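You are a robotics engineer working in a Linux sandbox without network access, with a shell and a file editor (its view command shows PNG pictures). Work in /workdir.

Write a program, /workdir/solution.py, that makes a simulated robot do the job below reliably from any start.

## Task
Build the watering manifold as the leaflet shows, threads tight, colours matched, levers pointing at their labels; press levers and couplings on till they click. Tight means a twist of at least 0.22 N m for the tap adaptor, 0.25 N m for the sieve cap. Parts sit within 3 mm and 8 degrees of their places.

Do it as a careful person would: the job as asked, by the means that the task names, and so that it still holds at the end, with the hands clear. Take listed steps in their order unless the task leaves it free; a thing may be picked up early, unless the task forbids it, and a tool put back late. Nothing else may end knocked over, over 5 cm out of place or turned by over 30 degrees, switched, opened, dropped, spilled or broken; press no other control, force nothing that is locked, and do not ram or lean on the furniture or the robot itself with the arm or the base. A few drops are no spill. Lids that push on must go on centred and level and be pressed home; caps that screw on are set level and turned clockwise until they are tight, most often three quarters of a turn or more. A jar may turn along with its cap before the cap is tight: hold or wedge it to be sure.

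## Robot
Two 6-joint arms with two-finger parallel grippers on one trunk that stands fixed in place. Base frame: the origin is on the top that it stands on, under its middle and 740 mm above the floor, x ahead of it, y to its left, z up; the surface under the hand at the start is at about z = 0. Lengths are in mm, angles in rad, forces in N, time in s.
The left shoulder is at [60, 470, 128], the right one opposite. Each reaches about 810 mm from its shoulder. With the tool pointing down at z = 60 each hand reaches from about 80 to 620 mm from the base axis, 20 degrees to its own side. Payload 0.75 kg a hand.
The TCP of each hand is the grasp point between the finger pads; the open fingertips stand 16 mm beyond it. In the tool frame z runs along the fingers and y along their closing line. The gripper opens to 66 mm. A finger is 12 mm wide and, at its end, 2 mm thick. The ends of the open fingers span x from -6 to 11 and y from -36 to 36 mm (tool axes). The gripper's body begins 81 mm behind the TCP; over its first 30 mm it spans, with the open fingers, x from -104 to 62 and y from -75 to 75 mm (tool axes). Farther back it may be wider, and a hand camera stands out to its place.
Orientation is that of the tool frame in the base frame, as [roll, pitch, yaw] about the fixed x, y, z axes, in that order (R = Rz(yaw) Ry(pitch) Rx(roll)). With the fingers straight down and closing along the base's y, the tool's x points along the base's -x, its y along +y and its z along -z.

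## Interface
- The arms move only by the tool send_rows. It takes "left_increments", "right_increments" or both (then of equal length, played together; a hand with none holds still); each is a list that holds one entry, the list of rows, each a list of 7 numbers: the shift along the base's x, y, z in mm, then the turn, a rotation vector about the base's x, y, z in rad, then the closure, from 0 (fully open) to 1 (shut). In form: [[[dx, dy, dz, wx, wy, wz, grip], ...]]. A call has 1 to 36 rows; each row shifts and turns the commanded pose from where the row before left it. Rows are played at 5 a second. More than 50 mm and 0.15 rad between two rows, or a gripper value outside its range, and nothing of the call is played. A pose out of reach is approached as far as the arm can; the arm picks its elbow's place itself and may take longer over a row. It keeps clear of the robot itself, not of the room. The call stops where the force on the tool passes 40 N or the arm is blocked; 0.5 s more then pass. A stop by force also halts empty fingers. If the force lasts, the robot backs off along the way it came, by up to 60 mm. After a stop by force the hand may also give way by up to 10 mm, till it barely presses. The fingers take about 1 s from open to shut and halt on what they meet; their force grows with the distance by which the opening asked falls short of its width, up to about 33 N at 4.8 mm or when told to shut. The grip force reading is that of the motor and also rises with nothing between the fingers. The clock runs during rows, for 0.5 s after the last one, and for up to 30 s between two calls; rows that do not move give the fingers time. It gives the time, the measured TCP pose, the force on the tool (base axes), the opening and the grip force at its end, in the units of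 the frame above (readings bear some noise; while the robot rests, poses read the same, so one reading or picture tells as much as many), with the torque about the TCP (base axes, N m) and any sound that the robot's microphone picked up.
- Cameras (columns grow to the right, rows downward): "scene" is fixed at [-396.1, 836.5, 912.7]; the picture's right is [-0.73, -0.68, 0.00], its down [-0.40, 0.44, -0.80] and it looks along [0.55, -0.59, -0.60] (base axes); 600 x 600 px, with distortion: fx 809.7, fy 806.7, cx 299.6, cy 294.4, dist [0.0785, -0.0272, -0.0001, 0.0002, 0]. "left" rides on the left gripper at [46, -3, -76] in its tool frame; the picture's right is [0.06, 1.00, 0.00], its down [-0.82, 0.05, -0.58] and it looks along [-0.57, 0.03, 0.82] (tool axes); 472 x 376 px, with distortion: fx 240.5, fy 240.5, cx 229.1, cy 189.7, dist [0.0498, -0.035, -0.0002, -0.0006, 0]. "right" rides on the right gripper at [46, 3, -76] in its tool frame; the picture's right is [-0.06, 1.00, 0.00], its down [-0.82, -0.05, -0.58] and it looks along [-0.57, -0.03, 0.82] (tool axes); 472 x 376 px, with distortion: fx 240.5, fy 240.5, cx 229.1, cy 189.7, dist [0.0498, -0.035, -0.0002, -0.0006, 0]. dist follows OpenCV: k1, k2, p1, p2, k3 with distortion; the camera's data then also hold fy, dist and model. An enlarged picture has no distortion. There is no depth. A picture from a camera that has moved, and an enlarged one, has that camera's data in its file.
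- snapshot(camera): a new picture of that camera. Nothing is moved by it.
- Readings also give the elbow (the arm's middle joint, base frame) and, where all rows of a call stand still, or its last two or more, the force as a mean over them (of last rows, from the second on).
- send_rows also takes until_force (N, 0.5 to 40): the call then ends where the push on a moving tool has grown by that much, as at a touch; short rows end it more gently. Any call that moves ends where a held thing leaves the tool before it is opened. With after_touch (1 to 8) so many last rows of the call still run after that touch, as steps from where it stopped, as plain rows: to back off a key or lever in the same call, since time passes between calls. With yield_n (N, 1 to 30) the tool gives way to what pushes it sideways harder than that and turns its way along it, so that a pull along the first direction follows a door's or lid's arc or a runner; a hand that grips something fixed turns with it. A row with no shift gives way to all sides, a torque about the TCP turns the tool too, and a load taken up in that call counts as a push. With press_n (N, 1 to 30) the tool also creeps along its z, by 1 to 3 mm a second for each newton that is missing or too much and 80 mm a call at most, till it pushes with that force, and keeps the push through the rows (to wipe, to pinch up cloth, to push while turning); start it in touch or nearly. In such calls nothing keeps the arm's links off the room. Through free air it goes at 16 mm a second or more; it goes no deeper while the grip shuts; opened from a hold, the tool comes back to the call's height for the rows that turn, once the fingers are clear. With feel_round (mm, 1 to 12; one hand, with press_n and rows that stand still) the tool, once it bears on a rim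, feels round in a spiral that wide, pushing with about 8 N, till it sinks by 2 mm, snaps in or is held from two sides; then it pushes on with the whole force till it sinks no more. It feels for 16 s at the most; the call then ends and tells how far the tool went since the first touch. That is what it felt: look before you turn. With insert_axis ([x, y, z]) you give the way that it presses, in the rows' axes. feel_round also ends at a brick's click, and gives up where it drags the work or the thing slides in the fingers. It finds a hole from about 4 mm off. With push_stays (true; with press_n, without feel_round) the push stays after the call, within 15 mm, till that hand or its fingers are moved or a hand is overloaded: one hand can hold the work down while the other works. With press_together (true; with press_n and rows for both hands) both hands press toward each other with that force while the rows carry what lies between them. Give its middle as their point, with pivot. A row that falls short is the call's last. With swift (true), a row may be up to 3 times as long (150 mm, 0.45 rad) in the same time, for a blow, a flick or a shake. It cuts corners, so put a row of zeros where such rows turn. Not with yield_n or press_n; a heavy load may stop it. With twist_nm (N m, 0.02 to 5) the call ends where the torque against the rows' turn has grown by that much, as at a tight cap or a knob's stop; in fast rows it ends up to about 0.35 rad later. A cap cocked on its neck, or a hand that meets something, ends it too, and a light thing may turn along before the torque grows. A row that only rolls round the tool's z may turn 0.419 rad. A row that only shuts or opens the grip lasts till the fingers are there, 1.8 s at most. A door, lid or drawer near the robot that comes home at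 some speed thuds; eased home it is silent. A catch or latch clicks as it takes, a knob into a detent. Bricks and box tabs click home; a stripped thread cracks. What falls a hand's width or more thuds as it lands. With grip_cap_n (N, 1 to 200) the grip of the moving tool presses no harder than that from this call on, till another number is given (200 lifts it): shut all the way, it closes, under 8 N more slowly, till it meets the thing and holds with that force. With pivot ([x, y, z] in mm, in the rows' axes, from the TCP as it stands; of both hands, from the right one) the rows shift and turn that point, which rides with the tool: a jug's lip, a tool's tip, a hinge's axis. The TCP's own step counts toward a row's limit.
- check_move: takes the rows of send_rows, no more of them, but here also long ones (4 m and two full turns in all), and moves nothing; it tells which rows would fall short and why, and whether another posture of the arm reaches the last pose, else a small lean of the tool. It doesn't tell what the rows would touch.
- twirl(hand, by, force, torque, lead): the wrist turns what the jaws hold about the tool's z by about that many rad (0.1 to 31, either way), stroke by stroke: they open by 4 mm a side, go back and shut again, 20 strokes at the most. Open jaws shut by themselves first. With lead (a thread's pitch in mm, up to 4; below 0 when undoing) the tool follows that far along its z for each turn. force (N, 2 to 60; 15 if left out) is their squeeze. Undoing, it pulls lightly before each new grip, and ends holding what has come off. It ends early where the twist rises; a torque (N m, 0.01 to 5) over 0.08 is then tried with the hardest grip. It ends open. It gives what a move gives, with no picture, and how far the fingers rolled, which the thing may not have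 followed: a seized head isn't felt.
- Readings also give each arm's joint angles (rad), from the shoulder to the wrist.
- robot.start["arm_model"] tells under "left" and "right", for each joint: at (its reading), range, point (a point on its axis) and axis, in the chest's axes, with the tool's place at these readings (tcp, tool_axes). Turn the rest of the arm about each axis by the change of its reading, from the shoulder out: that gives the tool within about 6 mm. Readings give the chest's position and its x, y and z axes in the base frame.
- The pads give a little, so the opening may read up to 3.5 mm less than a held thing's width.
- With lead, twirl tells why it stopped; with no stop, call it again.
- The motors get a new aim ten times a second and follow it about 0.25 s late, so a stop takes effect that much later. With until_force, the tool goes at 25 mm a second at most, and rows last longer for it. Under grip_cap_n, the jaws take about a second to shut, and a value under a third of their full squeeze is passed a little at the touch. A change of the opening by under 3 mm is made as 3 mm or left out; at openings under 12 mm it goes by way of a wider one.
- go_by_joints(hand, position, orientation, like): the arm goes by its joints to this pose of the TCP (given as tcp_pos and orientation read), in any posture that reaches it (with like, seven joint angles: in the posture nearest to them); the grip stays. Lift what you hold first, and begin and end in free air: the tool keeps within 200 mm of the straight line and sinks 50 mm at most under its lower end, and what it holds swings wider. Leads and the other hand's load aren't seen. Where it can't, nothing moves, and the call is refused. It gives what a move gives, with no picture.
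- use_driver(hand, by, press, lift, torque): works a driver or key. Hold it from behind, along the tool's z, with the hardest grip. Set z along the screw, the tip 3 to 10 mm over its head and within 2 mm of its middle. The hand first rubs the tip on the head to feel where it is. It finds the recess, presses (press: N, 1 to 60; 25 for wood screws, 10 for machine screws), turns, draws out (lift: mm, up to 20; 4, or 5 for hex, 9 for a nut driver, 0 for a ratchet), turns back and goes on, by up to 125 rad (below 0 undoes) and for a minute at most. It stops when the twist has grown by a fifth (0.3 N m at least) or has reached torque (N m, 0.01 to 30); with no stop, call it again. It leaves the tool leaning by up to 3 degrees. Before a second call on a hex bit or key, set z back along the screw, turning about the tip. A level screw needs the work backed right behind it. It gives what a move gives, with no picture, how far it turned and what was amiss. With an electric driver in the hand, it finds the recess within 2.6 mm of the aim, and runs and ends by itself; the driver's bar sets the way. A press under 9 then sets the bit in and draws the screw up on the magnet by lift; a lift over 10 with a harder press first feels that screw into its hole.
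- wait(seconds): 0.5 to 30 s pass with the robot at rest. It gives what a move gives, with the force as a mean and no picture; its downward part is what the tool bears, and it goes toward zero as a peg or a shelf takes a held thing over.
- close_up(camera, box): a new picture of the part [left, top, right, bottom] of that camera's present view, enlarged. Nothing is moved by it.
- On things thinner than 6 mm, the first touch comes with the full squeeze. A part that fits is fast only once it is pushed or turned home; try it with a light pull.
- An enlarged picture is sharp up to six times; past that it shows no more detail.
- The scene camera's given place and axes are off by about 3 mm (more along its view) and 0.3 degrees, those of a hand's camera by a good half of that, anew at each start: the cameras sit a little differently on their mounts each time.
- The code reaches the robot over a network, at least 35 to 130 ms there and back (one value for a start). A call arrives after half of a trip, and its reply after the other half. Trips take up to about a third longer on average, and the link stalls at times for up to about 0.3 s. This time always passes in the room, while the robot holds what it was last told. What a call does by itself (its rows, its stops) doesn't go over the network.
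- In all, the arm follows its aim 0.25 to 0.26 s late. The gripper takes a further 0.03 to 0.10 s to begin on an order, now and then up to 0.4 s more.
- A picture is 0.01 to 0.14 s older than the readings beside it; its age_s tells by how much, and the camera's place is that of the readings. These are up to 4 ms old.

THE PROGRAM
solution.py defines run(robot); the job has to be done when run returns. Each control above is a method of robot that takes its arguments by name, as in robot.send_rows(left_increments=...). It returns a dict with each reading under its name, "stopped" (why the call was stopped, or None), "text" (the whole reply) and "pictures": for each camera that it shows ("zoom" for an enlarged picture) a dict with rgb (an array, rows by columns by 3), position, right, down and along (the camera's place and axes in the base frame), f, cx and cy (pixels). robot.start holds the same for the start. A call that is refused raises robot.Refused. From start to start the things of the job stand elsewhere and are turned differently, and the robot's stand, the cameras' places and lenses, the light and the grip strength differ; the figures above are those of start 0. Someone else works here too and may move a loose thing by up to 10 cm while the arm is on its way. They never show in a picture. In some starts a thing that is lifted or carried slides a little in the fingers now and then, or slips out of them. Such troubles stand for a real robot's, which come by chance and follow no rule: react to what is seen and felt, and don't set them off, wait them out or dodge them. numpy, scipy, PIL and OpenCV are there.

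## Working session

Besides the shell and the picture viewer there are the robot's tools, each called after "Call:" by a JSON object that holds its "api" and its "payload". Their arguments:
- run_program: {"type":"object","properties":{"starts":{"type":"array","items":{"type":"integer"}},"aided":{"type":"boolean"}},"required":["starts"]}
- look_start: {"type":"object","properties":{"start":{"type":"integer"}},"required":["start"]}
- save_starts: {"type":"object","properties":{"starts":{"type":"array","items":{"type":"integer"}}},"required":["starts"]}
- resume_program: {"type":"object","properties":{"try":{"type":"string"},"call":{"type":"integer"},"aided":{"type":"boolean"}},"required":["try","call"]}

Start 0 reads:
time: 0.0
left_tcp_pos: [337.4, 102.0, 245.8]
left_orientation: [3.128, -0.011, 3.135]
left_ft_force: [0.7, 0.6, -0.1]
left_moment: [-0.02, -0.01, -0.03]
left_grip_width: 66.0
left_gripper_force: 0.0
left_joint angles: [0.925, 0.398, 0.0, 0.958, 0.0, 1.803, 0.918]
left_elbow: [163.1, 332.9, 381.9]
right_tcp_pos: [314.4, -160.1, 278.5]
right_orientation: [-3.129, -0.007, -3.138]
right_ft_force: [-0.4, -0.3, 0.2]
right_moment: [-0.06, -0.04, 0.02]
right_grip_width: 66.0
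right_gripper_force: 0.2
right_joint angles: [0.885, 0.176, 0.0, 1.176, -0.002, 1.803, 0.88]
right_elbow: [130.0, -384.1, 413.0]
chest position: [0.0, 0.1, 128.1]
chest axes: [[1.0, -0.0004, 0.0], [0.0004, 1.0, 0.0], [0.0, 0.0, 1.0]]
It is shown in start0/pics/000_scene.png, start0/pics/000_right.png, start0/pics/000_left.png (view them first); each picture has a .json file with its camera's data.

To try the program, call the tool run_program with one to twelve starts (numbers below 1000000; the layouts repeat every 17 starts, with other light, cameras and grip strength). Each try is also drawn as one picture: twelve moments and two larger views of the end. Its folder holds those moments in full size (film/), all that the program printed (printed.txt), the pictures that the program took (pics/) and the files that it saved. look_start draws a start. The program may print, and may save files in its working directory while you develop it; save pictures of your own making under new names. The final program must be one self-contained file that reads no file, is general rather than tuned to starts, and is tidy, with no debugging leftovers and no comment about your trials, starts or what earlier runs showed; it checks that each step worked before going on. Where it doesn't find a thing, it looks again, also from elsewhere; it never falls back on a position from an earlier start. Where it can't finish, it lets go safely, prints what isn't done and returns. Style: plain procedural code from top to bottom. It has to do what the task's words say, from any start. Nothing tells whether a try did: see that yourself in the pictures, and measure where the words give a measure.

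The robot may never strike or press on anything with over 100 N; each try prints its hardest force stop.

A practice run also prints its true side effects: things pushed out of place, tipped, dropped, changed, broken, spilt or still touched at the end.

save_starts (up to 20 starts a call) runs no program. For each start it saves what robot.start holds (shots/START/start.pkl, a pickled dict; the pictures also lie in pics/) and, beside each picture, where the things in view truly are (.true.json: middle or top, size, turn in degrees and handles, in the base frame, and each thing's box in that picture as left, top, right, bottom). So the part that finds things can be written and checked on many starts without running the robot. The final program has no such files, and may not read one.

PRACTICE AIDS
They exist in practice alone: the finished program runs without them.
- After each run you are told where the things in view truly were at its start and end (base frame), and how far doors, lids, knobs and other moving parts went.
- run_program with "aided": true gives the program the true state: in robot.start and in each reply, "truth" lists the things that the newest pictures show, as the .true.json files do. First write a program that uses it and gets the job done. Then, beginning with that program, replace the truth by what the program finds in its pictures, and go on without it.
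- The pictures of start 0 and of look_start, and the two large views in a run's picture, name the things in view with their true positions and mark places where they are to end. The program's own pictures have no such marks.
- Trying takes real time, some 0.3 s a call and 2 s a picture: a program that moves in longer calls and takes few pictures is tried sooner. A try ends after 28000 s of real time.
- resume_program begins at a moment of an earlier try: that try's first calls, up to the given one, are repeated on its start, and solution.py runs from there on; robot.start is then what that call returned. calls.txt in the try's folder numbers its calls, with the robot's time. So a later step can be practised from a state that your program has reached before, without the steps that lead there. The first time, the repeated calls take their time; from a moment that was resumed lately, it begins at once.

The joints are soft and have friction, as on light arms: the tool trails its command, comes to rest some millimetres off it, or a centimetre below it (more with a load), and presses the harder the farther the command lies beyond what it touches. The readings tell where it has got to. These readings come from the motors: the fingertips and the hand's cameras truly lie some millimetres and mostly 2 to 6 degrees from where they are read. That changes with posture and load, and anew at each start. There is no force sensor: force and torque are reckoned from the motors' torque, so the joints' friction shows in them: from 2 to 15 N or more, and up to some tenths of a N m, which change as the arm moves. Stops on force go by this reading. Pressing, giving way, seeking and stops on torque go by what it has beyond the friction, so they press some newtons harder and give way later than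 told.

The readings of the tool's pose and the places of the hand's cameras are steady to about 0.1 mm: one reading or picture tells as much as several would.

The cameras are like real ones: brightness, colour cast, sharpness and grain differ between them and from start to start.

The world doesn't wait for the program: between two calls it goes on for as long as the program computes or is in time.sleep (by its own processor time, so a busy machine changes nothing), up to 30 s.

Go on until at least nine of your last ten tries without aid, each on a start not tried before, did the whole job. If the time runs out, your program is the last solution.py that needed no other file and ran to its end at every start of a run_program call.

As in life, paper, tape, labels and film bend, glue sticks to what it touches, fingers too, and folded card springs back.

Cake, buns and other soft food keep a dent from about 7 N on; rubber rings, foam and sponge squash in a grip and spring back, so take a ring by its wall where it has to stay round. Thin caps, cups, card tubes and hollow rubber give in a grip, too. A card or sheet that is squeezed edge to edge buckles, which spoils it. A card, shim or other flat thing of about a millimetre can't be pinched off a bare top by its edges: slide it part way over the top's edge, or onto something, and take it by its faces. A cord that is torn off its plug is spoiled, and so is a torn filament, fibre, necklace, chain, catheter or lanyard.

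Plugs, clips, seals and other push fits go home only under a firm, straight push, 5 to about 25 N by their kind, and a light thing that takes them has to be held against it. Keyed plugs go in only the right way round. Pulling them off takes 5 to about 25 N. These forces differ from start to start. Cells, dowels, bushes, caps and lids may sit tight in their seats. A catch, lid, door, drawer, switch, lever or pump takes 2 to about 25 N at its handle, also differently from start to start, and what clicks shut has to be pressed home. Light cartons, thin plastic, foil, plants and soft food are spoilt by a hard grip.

```bash
cd /workdir; ls -laR . | head -50; cat start0/pics/*.json; nproc; free -g; python3 -c "import cv2, scipy, numpy; print(cv2.__version__, scipy.__version__, numpy.__version__)"; pip list 2>/dev/null
```

```text
.:
total 16
drwxr-xr-x  4 agent agent 4096 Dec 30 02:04 .
drwxr-xr-x 22 root  root  4096 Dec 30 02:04 ..
drwxr-xr-x  2 agent agent 4096 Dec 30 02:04 pics
drwxr-xr-x  3 agent agent 4096 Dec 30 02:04 start0

./pics:
total 8
drwxr-xr-x 2 agent agent 4096 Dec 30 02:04 .
drwxr-xr-x 4 agent agent 4096 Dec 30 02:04 ..

./start0:
total 12
drwxr-xr-x 3 agent agent 4096 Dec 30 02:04 .
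drwxr-xr-x 4 agent agent 4096 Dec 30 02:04 ..
drwxr-xr-x 2 agent agent 4096 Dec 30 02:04 pics

./start0/pics:
total 1056
drwxr-xr-x 2 agent agent   4096 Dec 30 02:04 .
drwxr-xr-x 3 agent agent   4096 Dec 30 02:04 ..
-rw-r--r-- 1 agent agent    273 Jan  1  1970 000_left.json
-rw-r--r-- 1 agent agent 266087 Jan  1  1970 000_left.png
-rw-r--r-- 1 agent agent    275 Jan  1  1970 000_right.json
-rw-r--r-- 1 agent agent 276849 Jan  1  1970 000_right.png
-rw-r--r-- 1 agent agent    276 Jan  1  1970 000_scene.json
-rw-r--r-- 1 agent agent 513449 Jan  1  1970 000_scene.png
{"position": [291.5, 98.0, 321.9], "right": [-0.0543, 0.9985, 0.0132], "down": [0.8224, 0.0372, 0.5676], "along": [0.5663, 0.0417, -0.8232], "f": 240.5, "cx": 229.1, "cy": 189.7, "fy": 240.5, "dist": [0.0498, -0.035, -0.0002, -0.0006, 0], "model": "radial", "age_s": 0.024}{"position": [269.2, -156.7, 355.9], "right": [0.055, 0.9983, -0.0139], "down": [0.8205, -0.0373, 0.5704], "along": [0.569, -0.0427, -0.8212], "f": 240.5, "cx": 229.1, "cy": 189.7, "fy": 240.5, "dist": [0.0498, -0.035, -0.0002, -0.0006, 0], "model": "radial", "age_s": 0.037}{"position": [-396.1, 836.5, 912.7], "right": [-0.7334, -0.6798, 0.0], "down": [-0.4049, 0.4368, -0.8032], "along": [0.5461, -0.5891, -0.5957], "f": 809.7, "cx": 299.6, "cy": 294.4, "fy": 806.7, "dist": [0.0785, -0.0272, -0.0001, 0.0002, 0], "model": "radial", "age_s": 0.017}2
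               total        used        free      shared  buff/cache   available
Mem:               3           0           3           0           0           3
Swap:              0           0           0
4.12.0 1.16.1 2.3.5
```

View /workdir/start0/pics/000_scene.png

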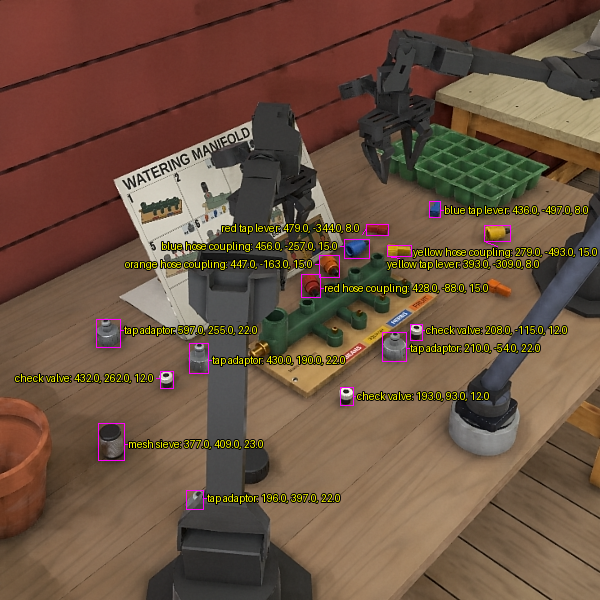

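View /workdir/start0/pics/000_right.png

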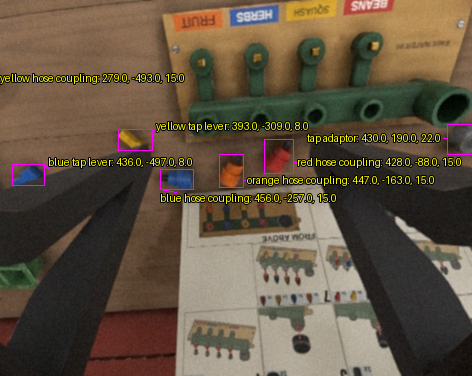

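View /workdir/start0/pics/000_left.png

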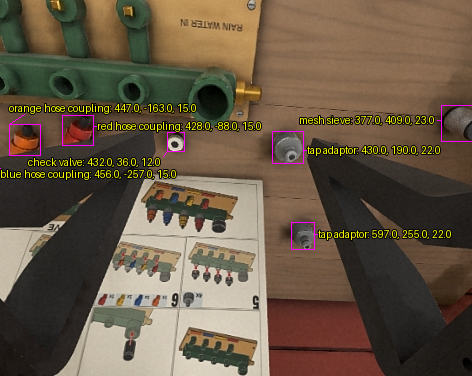

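Call:
{"api": "save_starts", "payload": {"starts": [0,1,2,3,4,5,6,7,8,9,10,11,12,13,14,15,16]}}

```text
shots/0: start.pkl, pics/000_scene.true.json, pics/000_right.true.json, pics/000_left.true.json
shots/1: start.pkl, pics/000_scene.true.json, pics/000_right.true.json, pics/000_left.true.json
shots/2: start.pkl, pics/000_scene.true.json, pics/000_right.true.json, pics/000_left.true.json
shots/3: start.pkl, pics/000_scene.true.json, pics/000_right.true.json, pics/000_left.true.json
shots/4: start.pkl, pics/000_scene.true.json, pics/000_right.true.json, pics/000_left.true.json
shots/5: start.pkl, pics/000_scene.true.json, pics/000_right.true.json, pics/000_left.true.json
shots/6: start.pkl, pics/000_scene.true.json, pics/000_right.true.json, pics/000_left.true.json
shots/7: start.pkl, pics/000_scene.true.json, pics/000_right.true.json, pics/000_left.true.json
shots/8: start.pkl, pics/000_scene.true.json, pics/000_right.true.json, pics/000_left.true.json
shots/9: start.pkl, pics/000_scene.true.json, pics/000_right.true.json, pics/000_left.true.json
shots/10: start.pkl, pics/000_scene.true.json, pics/000_right.true.json, pics/000_left.true.json
shots/11: start.pkl, pics/000_scene.true.json, pics/000_right.true.json, pics/000_left.true.json
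shots/12: start.pkl, pics/000_scene.true.json, pics/000_right.true.json, pics/000_left.true.json
shots/13: start.pkl, pics/000_scene.true.json, pics/000_right.true.json, pics/000_left.true.json
shots/14: start.pkl, pics/000_scene.true.json, pics/000_right.true.json, pics/000_left.true.json
shots/15: start.pkl, pics/000_scene.true.json, pics/000_right.true.json, pics/000_left.true.json
shots/16: start.pkl, pics/000_scene.true.json, pics/000_right.true.json, pics/000_left.true.json
```

```bash
cd /workdir; ls -R shots/0; cat shots/0/pics/000_scene.true.json; echo; python3 -c "
import pickle
s=pickle.load(open('shots/0/start.pkl','rb'))
for k,v in s.items():
    if k=='pictures':
        for c,p in v.items(): print(c,{a:(b if a!='rgb' else b.shape) for a,b in p.items()})
    else: print(k,':',v)
"
```

```text
shots/0:
pics
start.pkl

shots/0/pics:
000_left.json
000_left.png
000_left.true.json
000_right.json
000_right.png
000_right.true.json
000_scene.json
000_scene.png
000_scene.true.json
{"time_s": 0.0, "things": [{"name": "check valve", "centre": [208.0, -115.0, 12.0], "size": [21.0, 21.0, 23.0], "yaw": -118.0, "tilt": 0, "foot_top_z": [0.0, 23.0], "box": [410, 324, 422, 340]}, {"name": "check valve", "centre": [193.0, 93.0, 12.0], "size": [21.0, 21.0, 23.0], "yaw": -173.0, "tilt": 0, "foot_top_z": [0.0, 23.0], "box": [340, 387, 353, 405]}, {"name": "check valve", "centre": [432.0, 262.0, 12.0], "size": [21.0, 21.0, 23.0], "yaw": 110.0, "tilt": 0, "foot_top_z": [0.0, 23.0], "box": [160, 371, 173, 388]}, {"name": "check valve", "centre": [432.0, 36.0, 12.0], "size": [21.0, 21.0, 23.0], "yaw": -167.0, "tilt": 0, "foot_top_z": [0.0, 23.0]}, {"name": "mesh sieve", "centre": [377.0, 409.0, 23.0], "size": [31.0, 31.0, 46.0], "yaw": 146.0, "tilt": 0, "foot_top_z": [0.0, 46.0],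 "box": [98, 423, 124, 460]}, {"name": "tap adaptor", "centre": [210.0, -54.0, 22.0], "size": [38.0, 38.0, 43.0], "yaw": 45.0, "tilt": 0, "foot_top_z": [0.0, 43.0], "box": [382, 332, 406, 361]}, {"name": "red hose coupling", "centre": [428.0, -88.0, 15.0], "size": [30.0, 30.0, 50.0], "yaw": 149.0, "tilt": 90, "foot_top_z": [0.0, 30.0], "box": [301, 274, 320, 297]}, {"name": "red tap lever", "centre": [479.0, -344.0, 8.0], "size": [20.0, 46.0, 16.0], "yaw": 122.0, "tilt": 0, "foot_top_z": [0.0, 16.0], "box": [366, 224, 388, 235]}, {"name": "tap adaptor", "centre": [430.0, 190.0, 22.0], "size": [38.0, 38.0, 43.0], "yaw": 44.0, "tilt": 0, "foot_top_z": [0.0, 43.0], "box": [189, 343, 208, 373]}, {"name": "yellow hose coupling", "centre": [279.0, -493.0, 15.0], "size": [30.0, 30.0, 50.0], "yaw": -122.0, "tilt": 90, "foot_top_z": [0.0, 30.0], "box": [484, 225, 510, 241]}, {"name": "yellow tap lever", "centre": [393.0, -309.0, 8.0], "size": [20.0, 46.0, 16.0], "yaw": -52.0, "tilt": 0, "foot_top_z": [0.0, 16.0], "box": [387, 245, 411, 256]}, {"name": "tap adaptor", "centre": [597.0, 255.0, 22.0], "size": [38.0, 38.0, 43.0], "yaw": 50.0, "tilt": 0, "foot_top_z": [0.0, 43.0], "box": [96, 319, 120, 347]}, {"name": "blue hose coupling", "centre": [456.0, -257.0, 15.0], "size": [30.0, 30.0, 50.0], "yaw": -100.0, "tilt": 90, "foot_top_z": [0.0, 30.0], "box": [344, 239, 369, 258]}, {"name": "blue tap lever", "centre": [436.0, -497.0, 8.0], "size": [20.0, 46.0, 16.0], "yaw": 25.0, "tilt": 0, "foot_top_z": [0.0, 16.0], "box": [429, 201, 440, 217]}, {"name": "tap adaptor", "centre": [196.0, 397.0, 22.0], "size": [38.0, 38.0, 43.0], "yaw": 156.0, "tilt": 0, "foot_top_z": [0.0, 43.0], "box": [186, 490, 203, 509]}, {"name": "orange hose coupling", "centre": [447.0, -163.0, 15.0], "size": [30.0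, 30.0, 50.0], "yaw": 153.0, "tilt": 90, "foot_top_z": [0.0, 30.0], "box": [319, 255, 339, 277]}]}
stopped : None
text : time: 0.0
left_tcp_pos: [337.4, 102.0, 245.8]
left_orientation: [3.128, -0.011, 3.135]
left_ft_force: [0.7, 0.6, -0.1]
left_moment: [-0.02, -0.01, -0.03]
left_grip_width: 66.0
left_gripper_force: 0.0
left_joint angles: [0.925, 0.398, 0.0, 0.958, 0.0, 1.803, 0.918]
left_elbow: [163.1, 332.9, 381.9]
right_tcp_pos: [314.4, -160.1, 278.5]
right_orientation: [-3.129, -0.007, -3.138]
right_ft_force: [-0.4, -0.3, 0.2]
right_moment: [-0.06, -0.04, 0.02]
right_grip_width: 66.0
right_gripper_force: 0.2
right_joint angles: [0.885, 0.176, 0.0, 1.176, -0.002, 1.803, 0.88]
right_elbow: [130.0, -384.1, 413.0]
chest position: [0.0, 0.1, 128.1]
chest axes: [[1.0, -0.0004, 0.0], [0.0004, 1.0, 0.0], [0.0, 0.0, 1.0]]
time : 0.0
left_tcp_pos : [337.4, 102.0, 245.8]
left_orientation : [3.128, -0.011, 3.135]
left_ft_force : [0.7, 0.6, -0.1]
left_moment : [-0.02, -0.01, -0.03]
left_grip_width : 66.0
left_gripper_force : 0.0
left_joint angles : [0.925, 0.398, 0.0, 0.958, 0.0, 1.803, 0.918]
left_elbow : [163.1, 332.9, 381.9]
right_tcp_pos : [314.4, -160.1, 278.5]
right_orientation : [-3.129, -0.007, -3.138]
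right_ft_force : [-0.4, -0.3, 0.2]
right_moment : [-0.06, -0.04, 0.02]
right_grip_width : 66.0
right_gripper_force : 0.2
right_joint angles : [0.885, 0.176, 0.0, 1.176, -0.002, 1.803, 0.88]
right_elbow : [130.0, -384.1, 413.0]
chest position : [0.0, 0.1, 128.1]
chest axes : [[1.0, -0.0004, 0.0], [0.0004, 1.0, 0.0], [0.0, 0.0, 1.0]]
scene {'position': array([-396.1,  836.5,  912.7]), 'right': array([-0.7334, -0.6798,  0.    ]), 'down': array([-0.4049,  0.4368, -0.8032]), 'along': array([ 0.5461, -0.5891, -0.5957]), 'f': 809.7, 'cx': 299.6, 'cy': 294.4, 'fy': 806.7, 'dist': array([ 0.0785, -0.0272, -0.0001,  0.0002,  0.    ]), 'model': 'radial', 'age_s': 0.017, 'rgb': (600, 600, 3)}
right {'position': array([ 269.2, -156.7,  355.9]), 'right': array([ 0.055 ,  0.9983, -0.0139]), 'down': array([ 0.8205, -0.0373,  0.5704]), 'along': array([ 0.569 , -0.0427, -0.8212]), 'f': 240.5, 'cx': 229.1, 'cy': 189.7, 'fy': 240.5, 'dist': array([ 0.0498, -0.035 , -0.0002, -0.0006,  0.    ]), 'model': 'radial', 'age_s': 0.037, 'rgb': (376, 472, 3)}
left {'position': array([291.5,  98. , 321.9]), 'right': array([-0.0543,  0.9985,  0.0132]), 'down': array([0.8224, 0.0372, 0.5676]), 'along': array([ 0.5663,  0.0417, -0.8232]), 'f': 240.5, 'cx': 229.1, 'cy': 189.7, 'fy': 240.5, 'dist': array([ 0.0498, -0.035 , -0.0002, -0.0006,  0.    ]), 'model': 'radial', 'age_s': 0.024, 'rgb': (376, 472, 3)}
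arm_model : {'left': {'at': [0.92502, 0.39741, 0.0, 0.95888, 0.00017, 1.8031, 0.91804], 'range': [[-3.05433, 3.05433], [-1.81514, 1.22173], [0.0, 0.0], [0.03491, 3.10669], [-3.05433, 3.05433], [-1.8326, 2.19911], [-3.05433, 3.05433]], 'point': [[60.0, 470.0, -48.0], [60.0, 470.0, 0.0], [60.0, 470.0, 0.0], [162.9, 333.4, 253.6], [280.5, 177.4, 296.2], [339.3, 99.3, 317.5], [338.2, 100.8, 212.7]], 'axis': [[0.0, 0.0, -1.0], [0.7986, 0.6018, 0.0], [0.0, 0.0, 0.0], [0.7986, 0.6018, 0.0], [-0.588, 0.7803, -0.2128], [0.7987, 0.6018, -0.0001], [0.0108, -0.0142, 0.9998]], 'slides': [False, False, False, False, False, False, False], 'tcp': [337.2, 102.2, 117.8], 'tool_axes': [[-0.9999, 0.0061, 0.0101], [0.0063, 0.9999, 0.0141], [-0.01, 0.0142, -0.9998]]}, 'right': {'at': [0.88453, 0.17558, 0.0, 1.17635, -0.00192, 1.8038, 0.8793], 'range': [[-3.05433, 3.05433], [-1.81514, 1.22173], [0.0, 0.0], [0.03491, 3.10669], [-3.05433, 3.05433], [-1.8326, 2.19911], [-3.05433, 3.05433]], 'point': [[60.0, -470.0, -48.0], [60.0, -470.0, 0.0], [60.0, -470.0, 0.0], [130.3, -384.1, 285.0], [254.0, -233.1, 328.5], [315.9, -157.6, 350.2], [315.1, -158.8, 245.4]], 'axis': [[0.0, 0.0, 1.0], [-0.7736, 0.6336, 0.0], [0.0, 0.0, 0.0], [-0.7736, 0.6336, 0.0], [0.6185, 0.7552, 0.2171], [-0.7734, 0.6339, -0.0018], [-0.0075, -0.012, -0.9999]], 'slides': [False, False, False, False, False, False, False], 'tcp': [314.5, -160.0, 150.4], 'tool_axes': [[-1.0, -0.004, 0.0068], [-0.0041, 0.9999, -0.012], [-0.0067, -0.012, -0.9999]]}}
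```

```bash
cd /workdir; mkdir -p v; python3 -c "
from PIL import Image
for grp,(a,b) in enumerate([(0,6),(6,12),(12,17)]):
    W=Image.new('RGB',(1800,1200))
    for i in range(a,b):
        im=Image.open(f'shots/{i}/pics/000_scene.png')
        W.paste(im,(((i-a)%3)*600,((i-a)//3)*600))
    W.save(f'v/scenes{grp}.png')
"
```

```text
(no output)
```

View /workdir/v/scenes0.png

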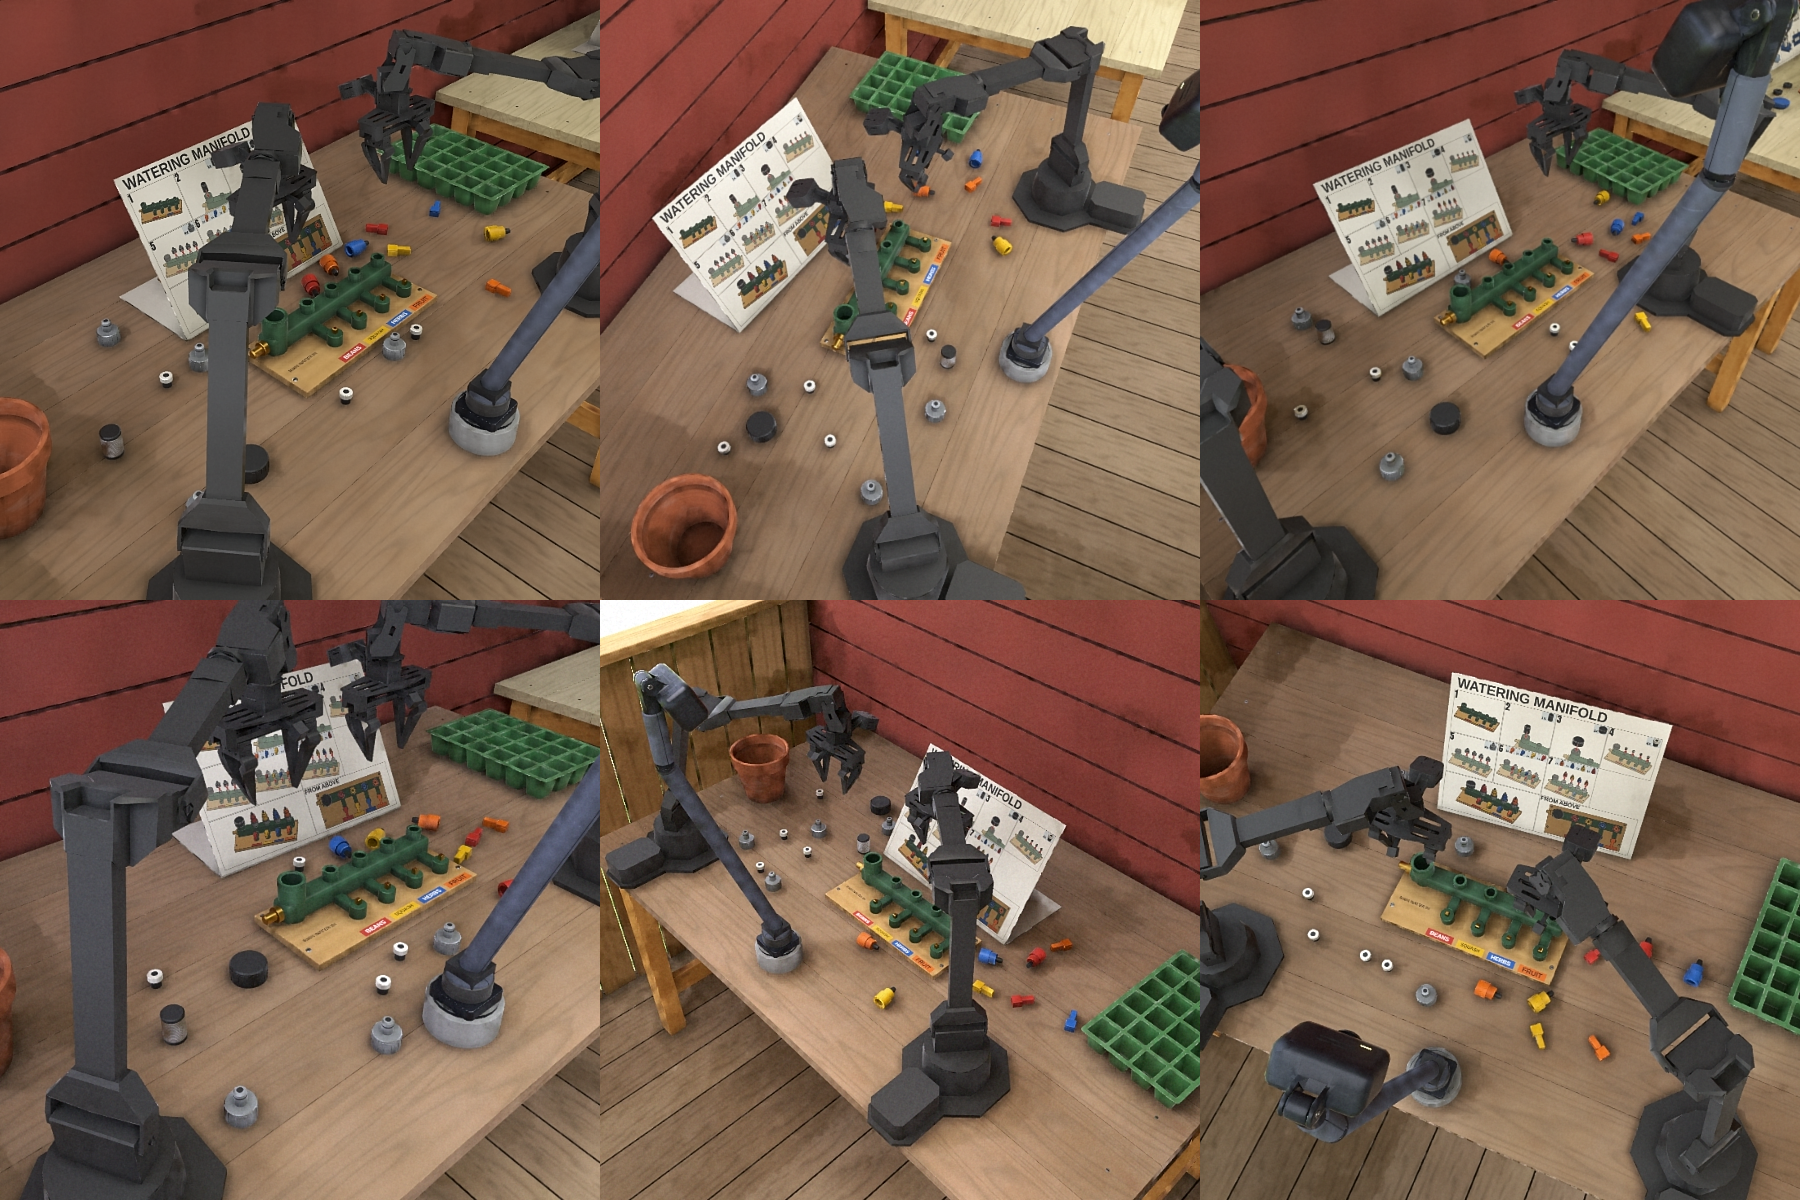

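View /workdir/v/scenes1.png

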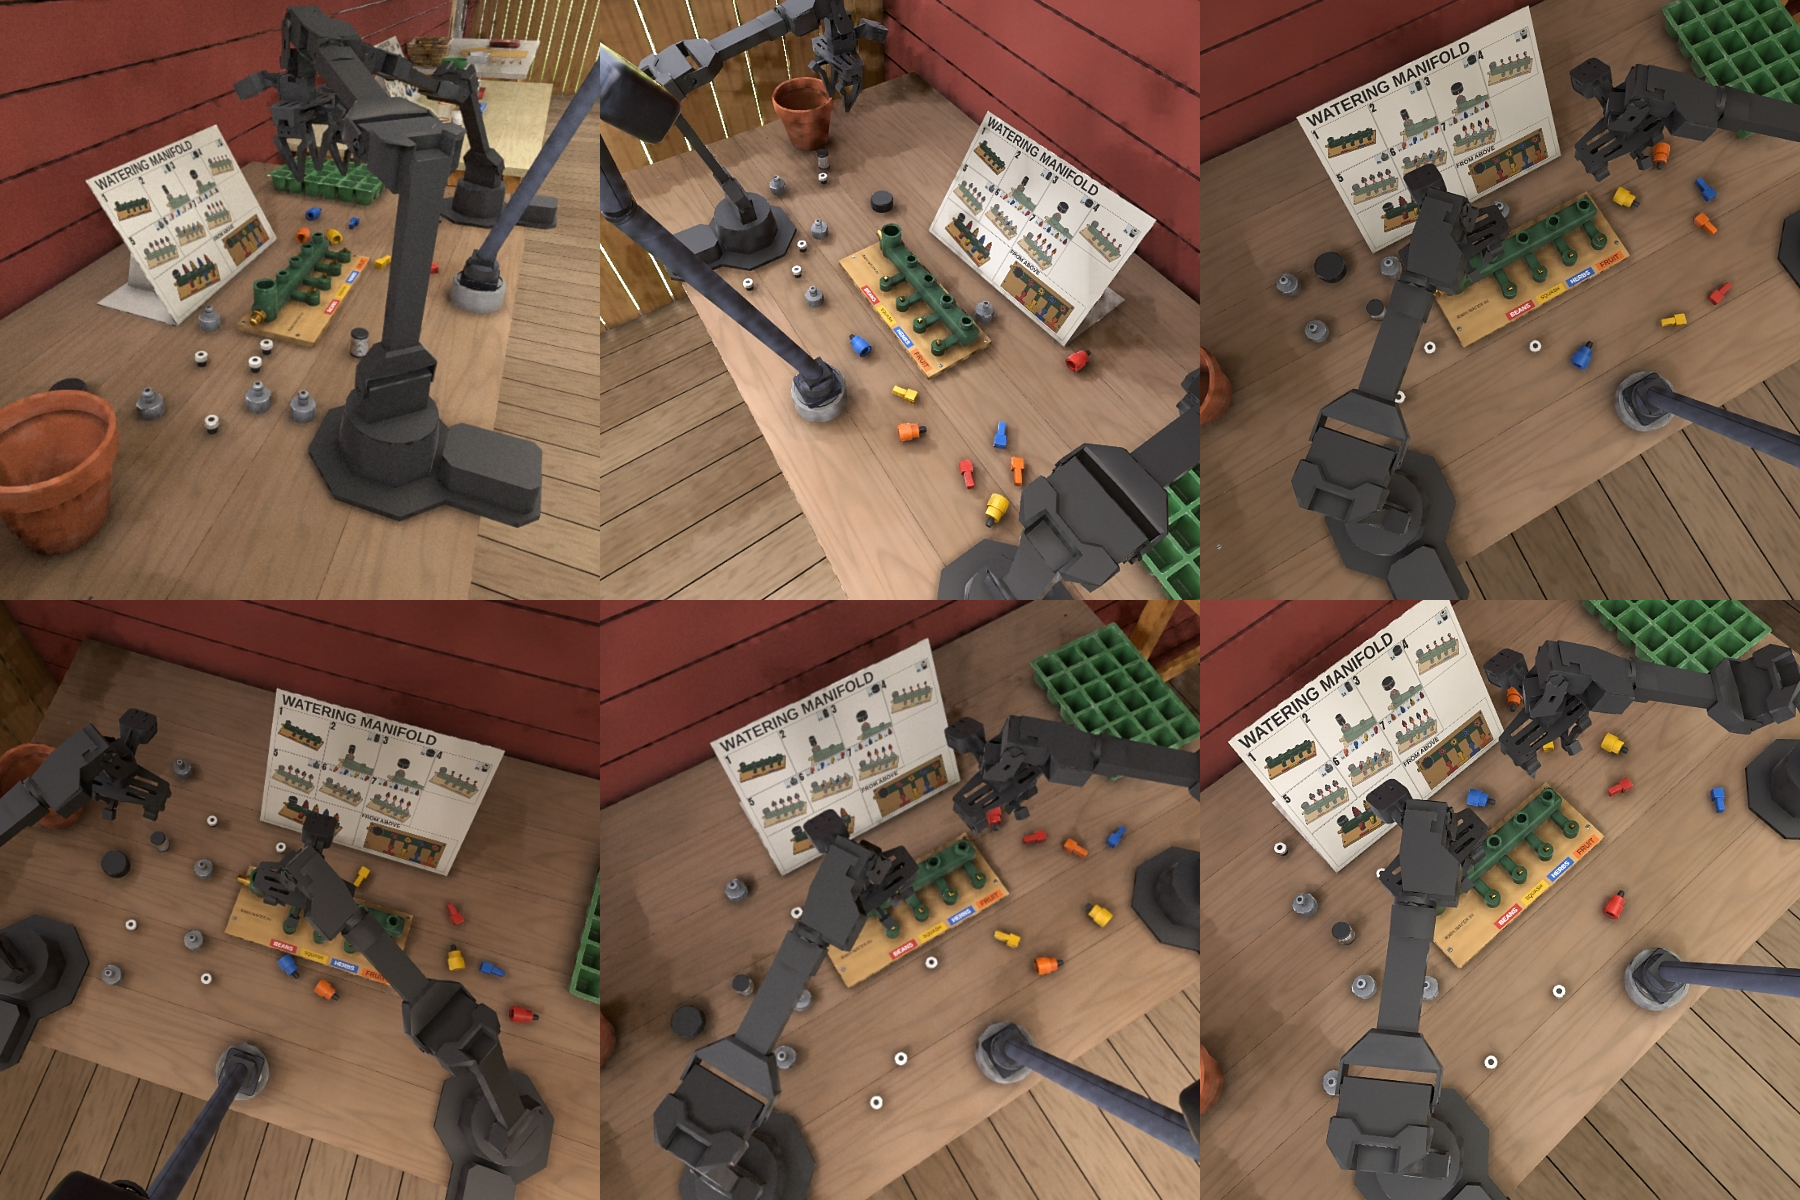

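View /workdir/v/scenes2.png

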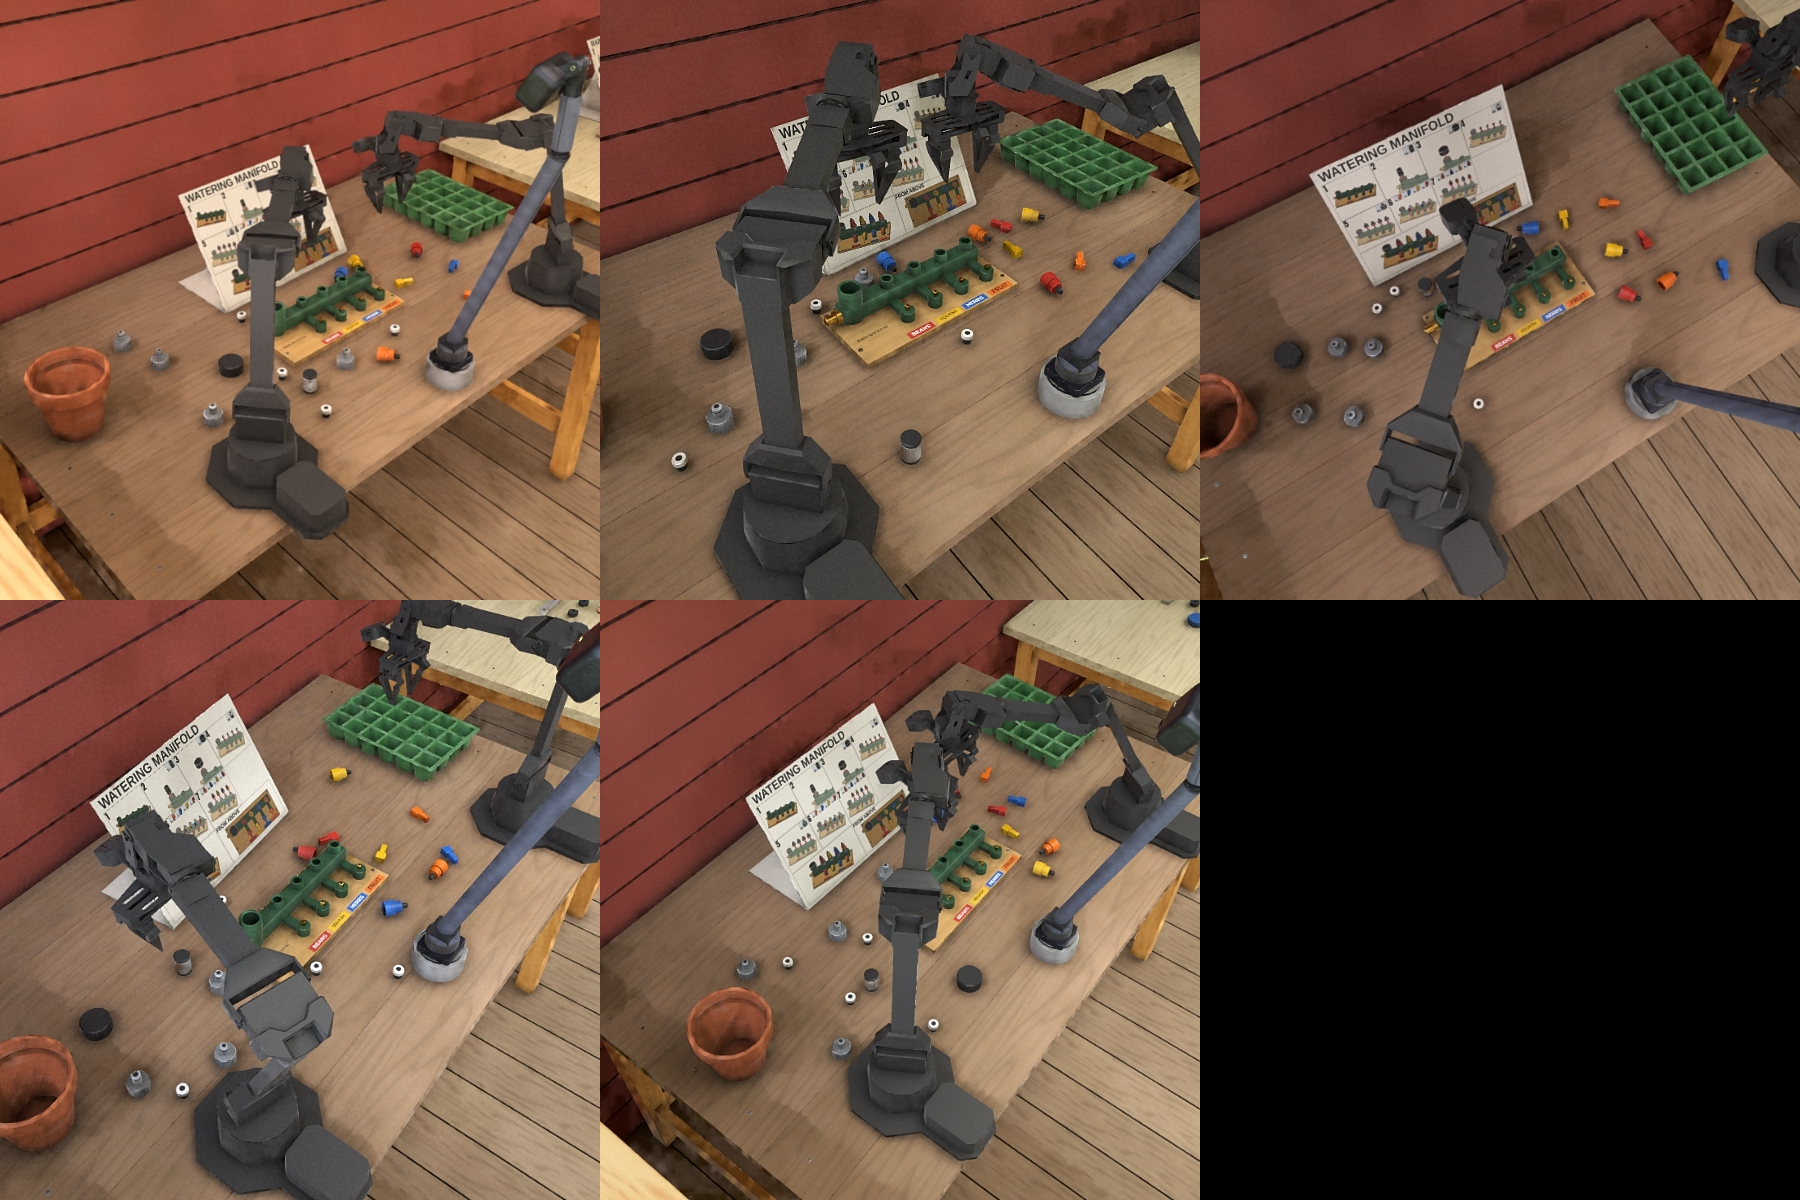

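```bash
cd /workdir; cat > solution.py <<'E'
from PIL import Image
def run(robot):
    print([m for m in dir(robot) if not m.startswith('_')])
    print(robot.start.get('truth'))
    for i,b in enumerate([[240,60,480,300],[250,80,370,200],[330,80,450,200],[250,160,370,280],[340,170,460,290],[170,240,400,400],[180,240,280,340],[280,270,380,370]]):
        r=robot.close_up(camera='scene',box=b)
        p=r['pictures']['zoom']
        print(r['text'],{k:v for k,v in p.items() if k!='rgb'},p['rgb'].shape)
        Image.fromarray(p['rgb']).save(f'z{i}.png')
    r=robot.close_up(camera='left',box=[200,100,300,200])
    p=r['pictures']['zoom']
    print(r['text'],{k:v for k,v in p.items() if k!='rgb'},p['rgb'].shape, r.keys())
    r=robot.snapshot(camera='left')
    print(r['text'], r.keys())
E
python3 - <<'E'
import json,glob
for i in range(17):
    th={}
    for c in ['scene','left','right']:
        for t in json.load(open(f'/workdir/shots/{i}/pics/000_{c}.true.json'))['things']:
            th[(t['name'],tuple(t['centre']))]=t
    print(i,'; '.join(f"{k[0].replace(' hose coupling','C').replace(' tap lever','L').replace('check valve','V').replace('tap adaptor','A')} {int(k[1][0])},{int(k[1][1])}" + (f" y{int(t['yaw'])} t{t['tilt']}" if 'coupl' in k[0] else '') for k,t in sorted(th.items())))
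E
```

```text
0 blueC 456,-257 y-100 t90; blueL 436,-497; V 193,93; V 208,-115; V 432,36; V 432,262; mesh sieve 377,409; orangeC 447,-163 y153 t90; redC 428,-88 y149 t90; redL 479,-344; A 196,397; A 210,-54; A 430,190; A 597,255; yellowC 279,-493 y-122 t90; yellowL 393,-309
1 blueC 283,-514 y-81 t90; blueL 433,-493; V 192,24; V 281,317; V 369,229; V 455,404; mesh sieve 142,64; orangeC 360,-355 y-174 t90; redC 439,-212 y-65 t90; redL 160,-338; A 123,181; A 170,374; A 434,-106; A 467,264; yellowC 140,-267 y-31 t90; yellowL 410,-281
2 blueC 260,-558 y114 t90; blueL 252,-642; V 79,-163; V 140,-173; V 308,159; V 330,304; mesh sieve 464,167; orangeC 384,-264 y180 t90; redC 295,-461 y54 t90; redL 214,-464; A 130,258; A 268,100; A 391,-145; A 539,176; yellowC 374,-642 y93 t90; yellowL 24,-327
3 blueC 398,-160 y167 t90; V 105,40; V 139,-31; V 321,274; V 414,-70; mesh sieve 221,305; orangeC 369,-347 y29 t90; orangeL 283,-448; redC 127,-294 y-104 t90; redL 280,-384; A 36,105; A 68,311; A 111,-104; A 500,283; yellowC 389,-238 y-65 t90; yellowL 254,-314
4 blueC 322,-330 y-67 t90; blueL 315,-552; V 141,261; V 261,228; V 263,325; V 443,398; mesh sieve 377,147; orangeC 160,-115 y-82 t90; redC 384,-397 y-173 t90; redL 284,-451; A 130,195; A 178,369; A 339,278; A 478,159; yellowC 85,-252 y8 t90; yellowL 248,-375
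5 blueC 377,-378 y-5 t90; blueL 204,-430; V 159,172; V 160,332; V 161,219; V 234,383; orangeC 187,-29 y-92 t90; orangeL 169,-255; redC 383,-275 y-2 t90; redL 340,-190; A 135,79; A 294,504; A 454,140; A 549,326; yellowC 212,-127 y-32 t90; yellowL 144,-147
6 blueC 453,-274 y-102 t90; blueL 342,-259; V 308,525; V 312,375; V 315,323; V 403,396; mesh sieve 165,263; orangeC 431,-139 y-83 t90; orangeL 204,-276; redL 115,-82; A 198,443; A 269,450; A 415,525; A 450,287; yellowC 363,-157 y-47 t90; yellowL 212,-79
7 blueC 118,61 y97 t90; blueL 237,-245; V -4,323; V 101,299; V 145,362; V 298,545; mesh sieve 329,601; orangeC 106,-156 y-24 t90; redC 466,-205 y5 t90; redL 143,-271; A 100,215; A 188,580; A 204,388; A 380,-13; yellowC 140,-346 y-153 t90; yellowL 137,-82
8 blueC 125,46 y-60 t90; blueL 288,-332; V 180,116; V 216,422; V 220,372; V 272,282; mesh sieve 381,334; orangeC 386,-292 y139 t90; orangeL 225,-290; redL 99,-235; A 404,447; A 444,40; A 447,274; A 510,453; yellowC 342,-187 y-151 t90; yellowL 98,-128
9 blueC 215,-23 y-125 t90; blueL 338,-409; V 143,130; V 199,314; V 455,78; V 469,238; mesh sieve 386,325; orangeC 193,-109 y-108 t90; redC 268,-484 y-81 t90; redL 429,-309; A 93,311; A 209,182; A 360,218; A 567,347; yellowC 339,-331 y25 t90; yellowL 445,-104
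10 blueL 235,-436; V 46,234; V 85,161; V 203,24; V 418,192; mesh sieve 343,339; orangeC 88,-162 y-112 t90; orangeL 255,-349; redC 392,-246 y154 t90; redL 317,-292; A 193,334; A 269,263; A 440,87; A 523,270; yellowC 124,-299 y17 t90; yellowL 172,-125
11 blueC 453,-16 y-149 t90; blueL 150,-337; V 91,296; V 97,134; V 464,216; V 627,317; mesh sieve 423,335; orangeC 568,-209 y130 t90; redC 140,-51 y-72 t90; redL 295,-223; A 240,500; A 254,292; A 330,368; A 515,352; yellowC 360,-280 y-164 t90; yellowL 464,-197
12 blueC 427,-86 y119 t90; blueL 272,-344; V 84,285; V 178,-22; V 233,274; V 457,207; mesh sieve 166,254; orangeC 123,57 y-147 t90; orangeL 149,-273; redC 376,-323 y135 t90; A 174,140; A 225,463; A 446,443; A 560,469; yellowC 439,-160 y160 t90; yellowL 305,-193
13 blueC 445,36 y175 t90; blueL 168,-360; V 191,50; V 225,383; V 251,555; V 423,221; mesh sieve 61,279; orangeC 406,-181 y-169 t90; redC 196,-178 y166 t90; redL 413,-248; A 289,476; A 340,315; A 422,319; A 430,107; yellowC 389,-325 y-142 t90; yellowL 335,-206
14 blueC 460,14 y62 t90; blueL 143,-311; V 166,318; V 437,166; V 463,404; V 479,353; mesh sieve 450,289; orangeC 187,-191 y-84 t90; redC 200,-94 y-147 t90; redL 298,-204; A 278,551; A 338,637; A 387,451; A 429,517; yellowC 305,-131 y-129 t90; yellowL 436,-73
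15 blueC 133,-59 y-130 t90; blueL 121,-264; V 42,77; V 169,163; V 198,500; V 425,142; mesh sieve 376,308; orangeC 118,-196 y92 t90; orangeL 241,-339; redC 377,-77 y15 t90; redL 363,-147; A 186,406; A 267,534; A 295,296; yellowC 468,-347 y-124 t90; yellowL 243,-181
16 blueC 432,-177 y-95 t90; blueL 308,-338; V 84,333; V 258,386; V 328,244; V 422,400; mesh sieve 249,328; orangeC 155,-235 y74 t90; redC 449,-258 y165 t90; redL 329,-277; A 199,486; A 394,268; A 416,68; A 481,464; yellowC 124,-169 y-169 t90; yellowL 259,-232
```

Call:
{"api": "run_program", "payload": {"starts": [9], "aided": true}}

```text
start 9: the program ran to its end; ended at 2 s after 10 calls; force stops 0; side effects: none; picture: runs/002_start9/film.png
truly, at the start (base frame, mm): check valve middle [469.0, 238.0, 12.0], turned -24.0 degrees; check valve middle [455.0, 78.0, 12.0], turned 117.0 degrees; check valve middle [199.0, 314.0, 12.0], turned -160.0 degrees; check valve middle [143.0, 130.0, 12.0], turned -177.0 degrees; mesh sieve middle [386.0, 325.0, 23.0], turned 149.0 degrees; tap adaptor middle [360.0, 218.0, 22.0], turned 35.0 degrees; red hose coupling middle [268.0, -484.0, 15.0], turned -81.0 degrees; red tap lever middle [429.0, -309.0, 8.0], turned 133.0 degrees; tap adaptor middle [567.0, 347.0, 22.0], turned -94.0 degrees; yellow hose coupling middle [339.0, -331.0, 15.0], turned 25.0 degrees; yellow tap lever middle [445.0, -104.0, 8.0], turned -104.0 degrees; tap adaptor middle [209.0, 182.0, 22.0], turned 112.0 degrees; blue hose coupling middle [215.0, -23.0, 15.0], turned -125.0 degrees; blue tap lever middle [338.0, -409.0, 8.0], turned -3.0 degrees; tap adaptor middle [93.0, 311.0, 22.0], turned 26.0 degrees; orange hose coupling middle [193.0, -109.0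, 15.0], turned -108.0 degrees
truly, at the end (base frame, mm): check valve middle [469.0, 238.0, 12.0], turned -24.0 degrees; check valve middle [455.0, 78.0, 12.0], turned 117.0 degrees; check valve middle [199.0, 314.0, 12.0], turned -160.0 degrees; check valve middle [143.0, 130.0, 12.0], turned -177.0 degrees; mesh sieve middle [386.0, 325.0, 23.0], turned 149.0 degrees; tap adaptor middle [360.0, 218.0, 22.0], turned 35.0 degrees; red hose coupling middle [268.0, -484.0, 15.0], turned -81.0 degrees; red tap lever middle [429.0, -309.0, 8.0], turned 133.0 degrees; tap adaptor middle [567.0, 347.0, 22.0], turned -94.0 degrees; yellow hose coupling middle [339.0, -331.0, 15.0], turned 25.0 degrees; yellow tap lever middle [445.0, -104.0, 8.0], turned -104.0 degrees; tap adaptor middle [209.0, 182.0, 22.0], turned 112.0 degrees; blue hose coupling middle [215.0, -23.0, 15.0], turned -125.0 degrees; blue tap lever middle [338.0, -409.0, 8.0], turned -3.0 degrees; tap adaptor middle [93.0, 311.0, 22.0], turned 26.0 degrees; orange hose coupling middle [193.0, -109.0, 15.0], turned -108.0 degrees
cx and cy of its own {'position': array([  45.8, -103.5, 1157.1]), 'right': array([ 0.3068, -0.9518,  0.    ]), 'down': array([-0.9115, -0.2939, -0.2878]), 'along': array([ 0.2739,  0.0883, -0.9577]), 'f': 2853.2, 'cx': 248.0, 'cy': 1071.0, 'age_s': 0.122} (600, 600, 3)
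5.03 times; it has an f, cx and cy of its own {'position': array([  45.8, -103.5, 1157.1]), 'right': array([ 0.3068, -0.9518,  0.    ]), 'down': array([-0.9115, -0.2939, -0.2878]), 'along': array([ 0.2739,  0.0883, -0.9577]), 'f': 2862.8, 'cx': -151.2, 'cy': 1072.3, 'age_s': 0.095} (600, 600, 3)
5.01 times; it has an f, cx and cy of its own {'position': array([  45.8, -103.5, 1157.1]), 'right': array([ 0.3068, -0.9518,  0.    ]), 'down': array([-0.9115, -0.2939, -0.2878]), 'along': array([ 0.2739,  0.0883, -0.9577]), 'f': 2847.4, 'cx': 248.0, 'cy': 672.2, 'age_s': 0.078} (600, 600, 3)
5.00 times; it has an f, cx and cy of its own {'position': array([  45.8, -103.5, 1157.1]), 'right': array([ 0.3068, -0.9518,  0.    ]), 'down': array([-0.9115, -0.2939, -0.2878]), 'along': array([ 0.2739,  0.0883, -0.9577]), 'f': 2843.5, 'cx': -199.0, 'cy': 621.7, 'age_s': 0.108} (600, 600, 3)
2.62 times; it has an f, cx and cy of its own {'position': array([  45.8, -103.5, 1157.1]), 'right': array([ 0.3068, -0.9518,  0.    ]), 'down': array([-0.9115, -0.2939, -0.2878]), 'along': array([ 0.2739,  0.0883, -0.9577]), 'f': 1488.8, 'cx': 337.7, 'cy': 233.0, 'age_s': 0.081} (600, 600, 3)
5.98 times; it has an f, cx and cy of its own {'position': array([  45.8, -103.5, 1157.1]), 'right': array([ 0.3068, -0.9518,  0.    ]), 'down': array([-0.9115, -0.2939, -0.2878]), 'along': array([ 0.2739,  0.0883, -0.9577]), 'f': 3401.7, 'cx': 715.0, 'cy': 326.2, 'age_s': 0.064} (600, 600, 3)
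5.99 times; it has an f, cx and cy of its own {'position': array([  45.8, -103.5, 1157.1]), 'right': array([ 0.3068, -0.9518,  0.    ]), 'down': array([-0.9115, -0.2939, -0.2878]), 'along': array([ 0.2739,  0.0883, -0.9577]), 'f': 3404.5, 'cx': 118.5, 'cy': 146.3, 'age_s': 0.057} (600, 600, 3)
3.79 times; it has an f, cx and cy of its own {'position': array([310. , 295. , 345.8]), 'right': array([-0.0557,  0.9984,  0.0103]), 'down': array([0.8245, 0.0401, 0.5644]), 'along': array([ 0.5631,  0.0398, -0.8255]), 'f': 910.3, 'cx': 157.1, 'cy': 337.2, 'age_s': 0.052} (376, 472, 3) dict_keys(['stopped', 'text', '3.79 times; it has an f, cx and cy of its own', 'truth', 'pictures'])
taken dict_keys(['stopped', 'text', 'taken', 'truth', 'pictures'])
```

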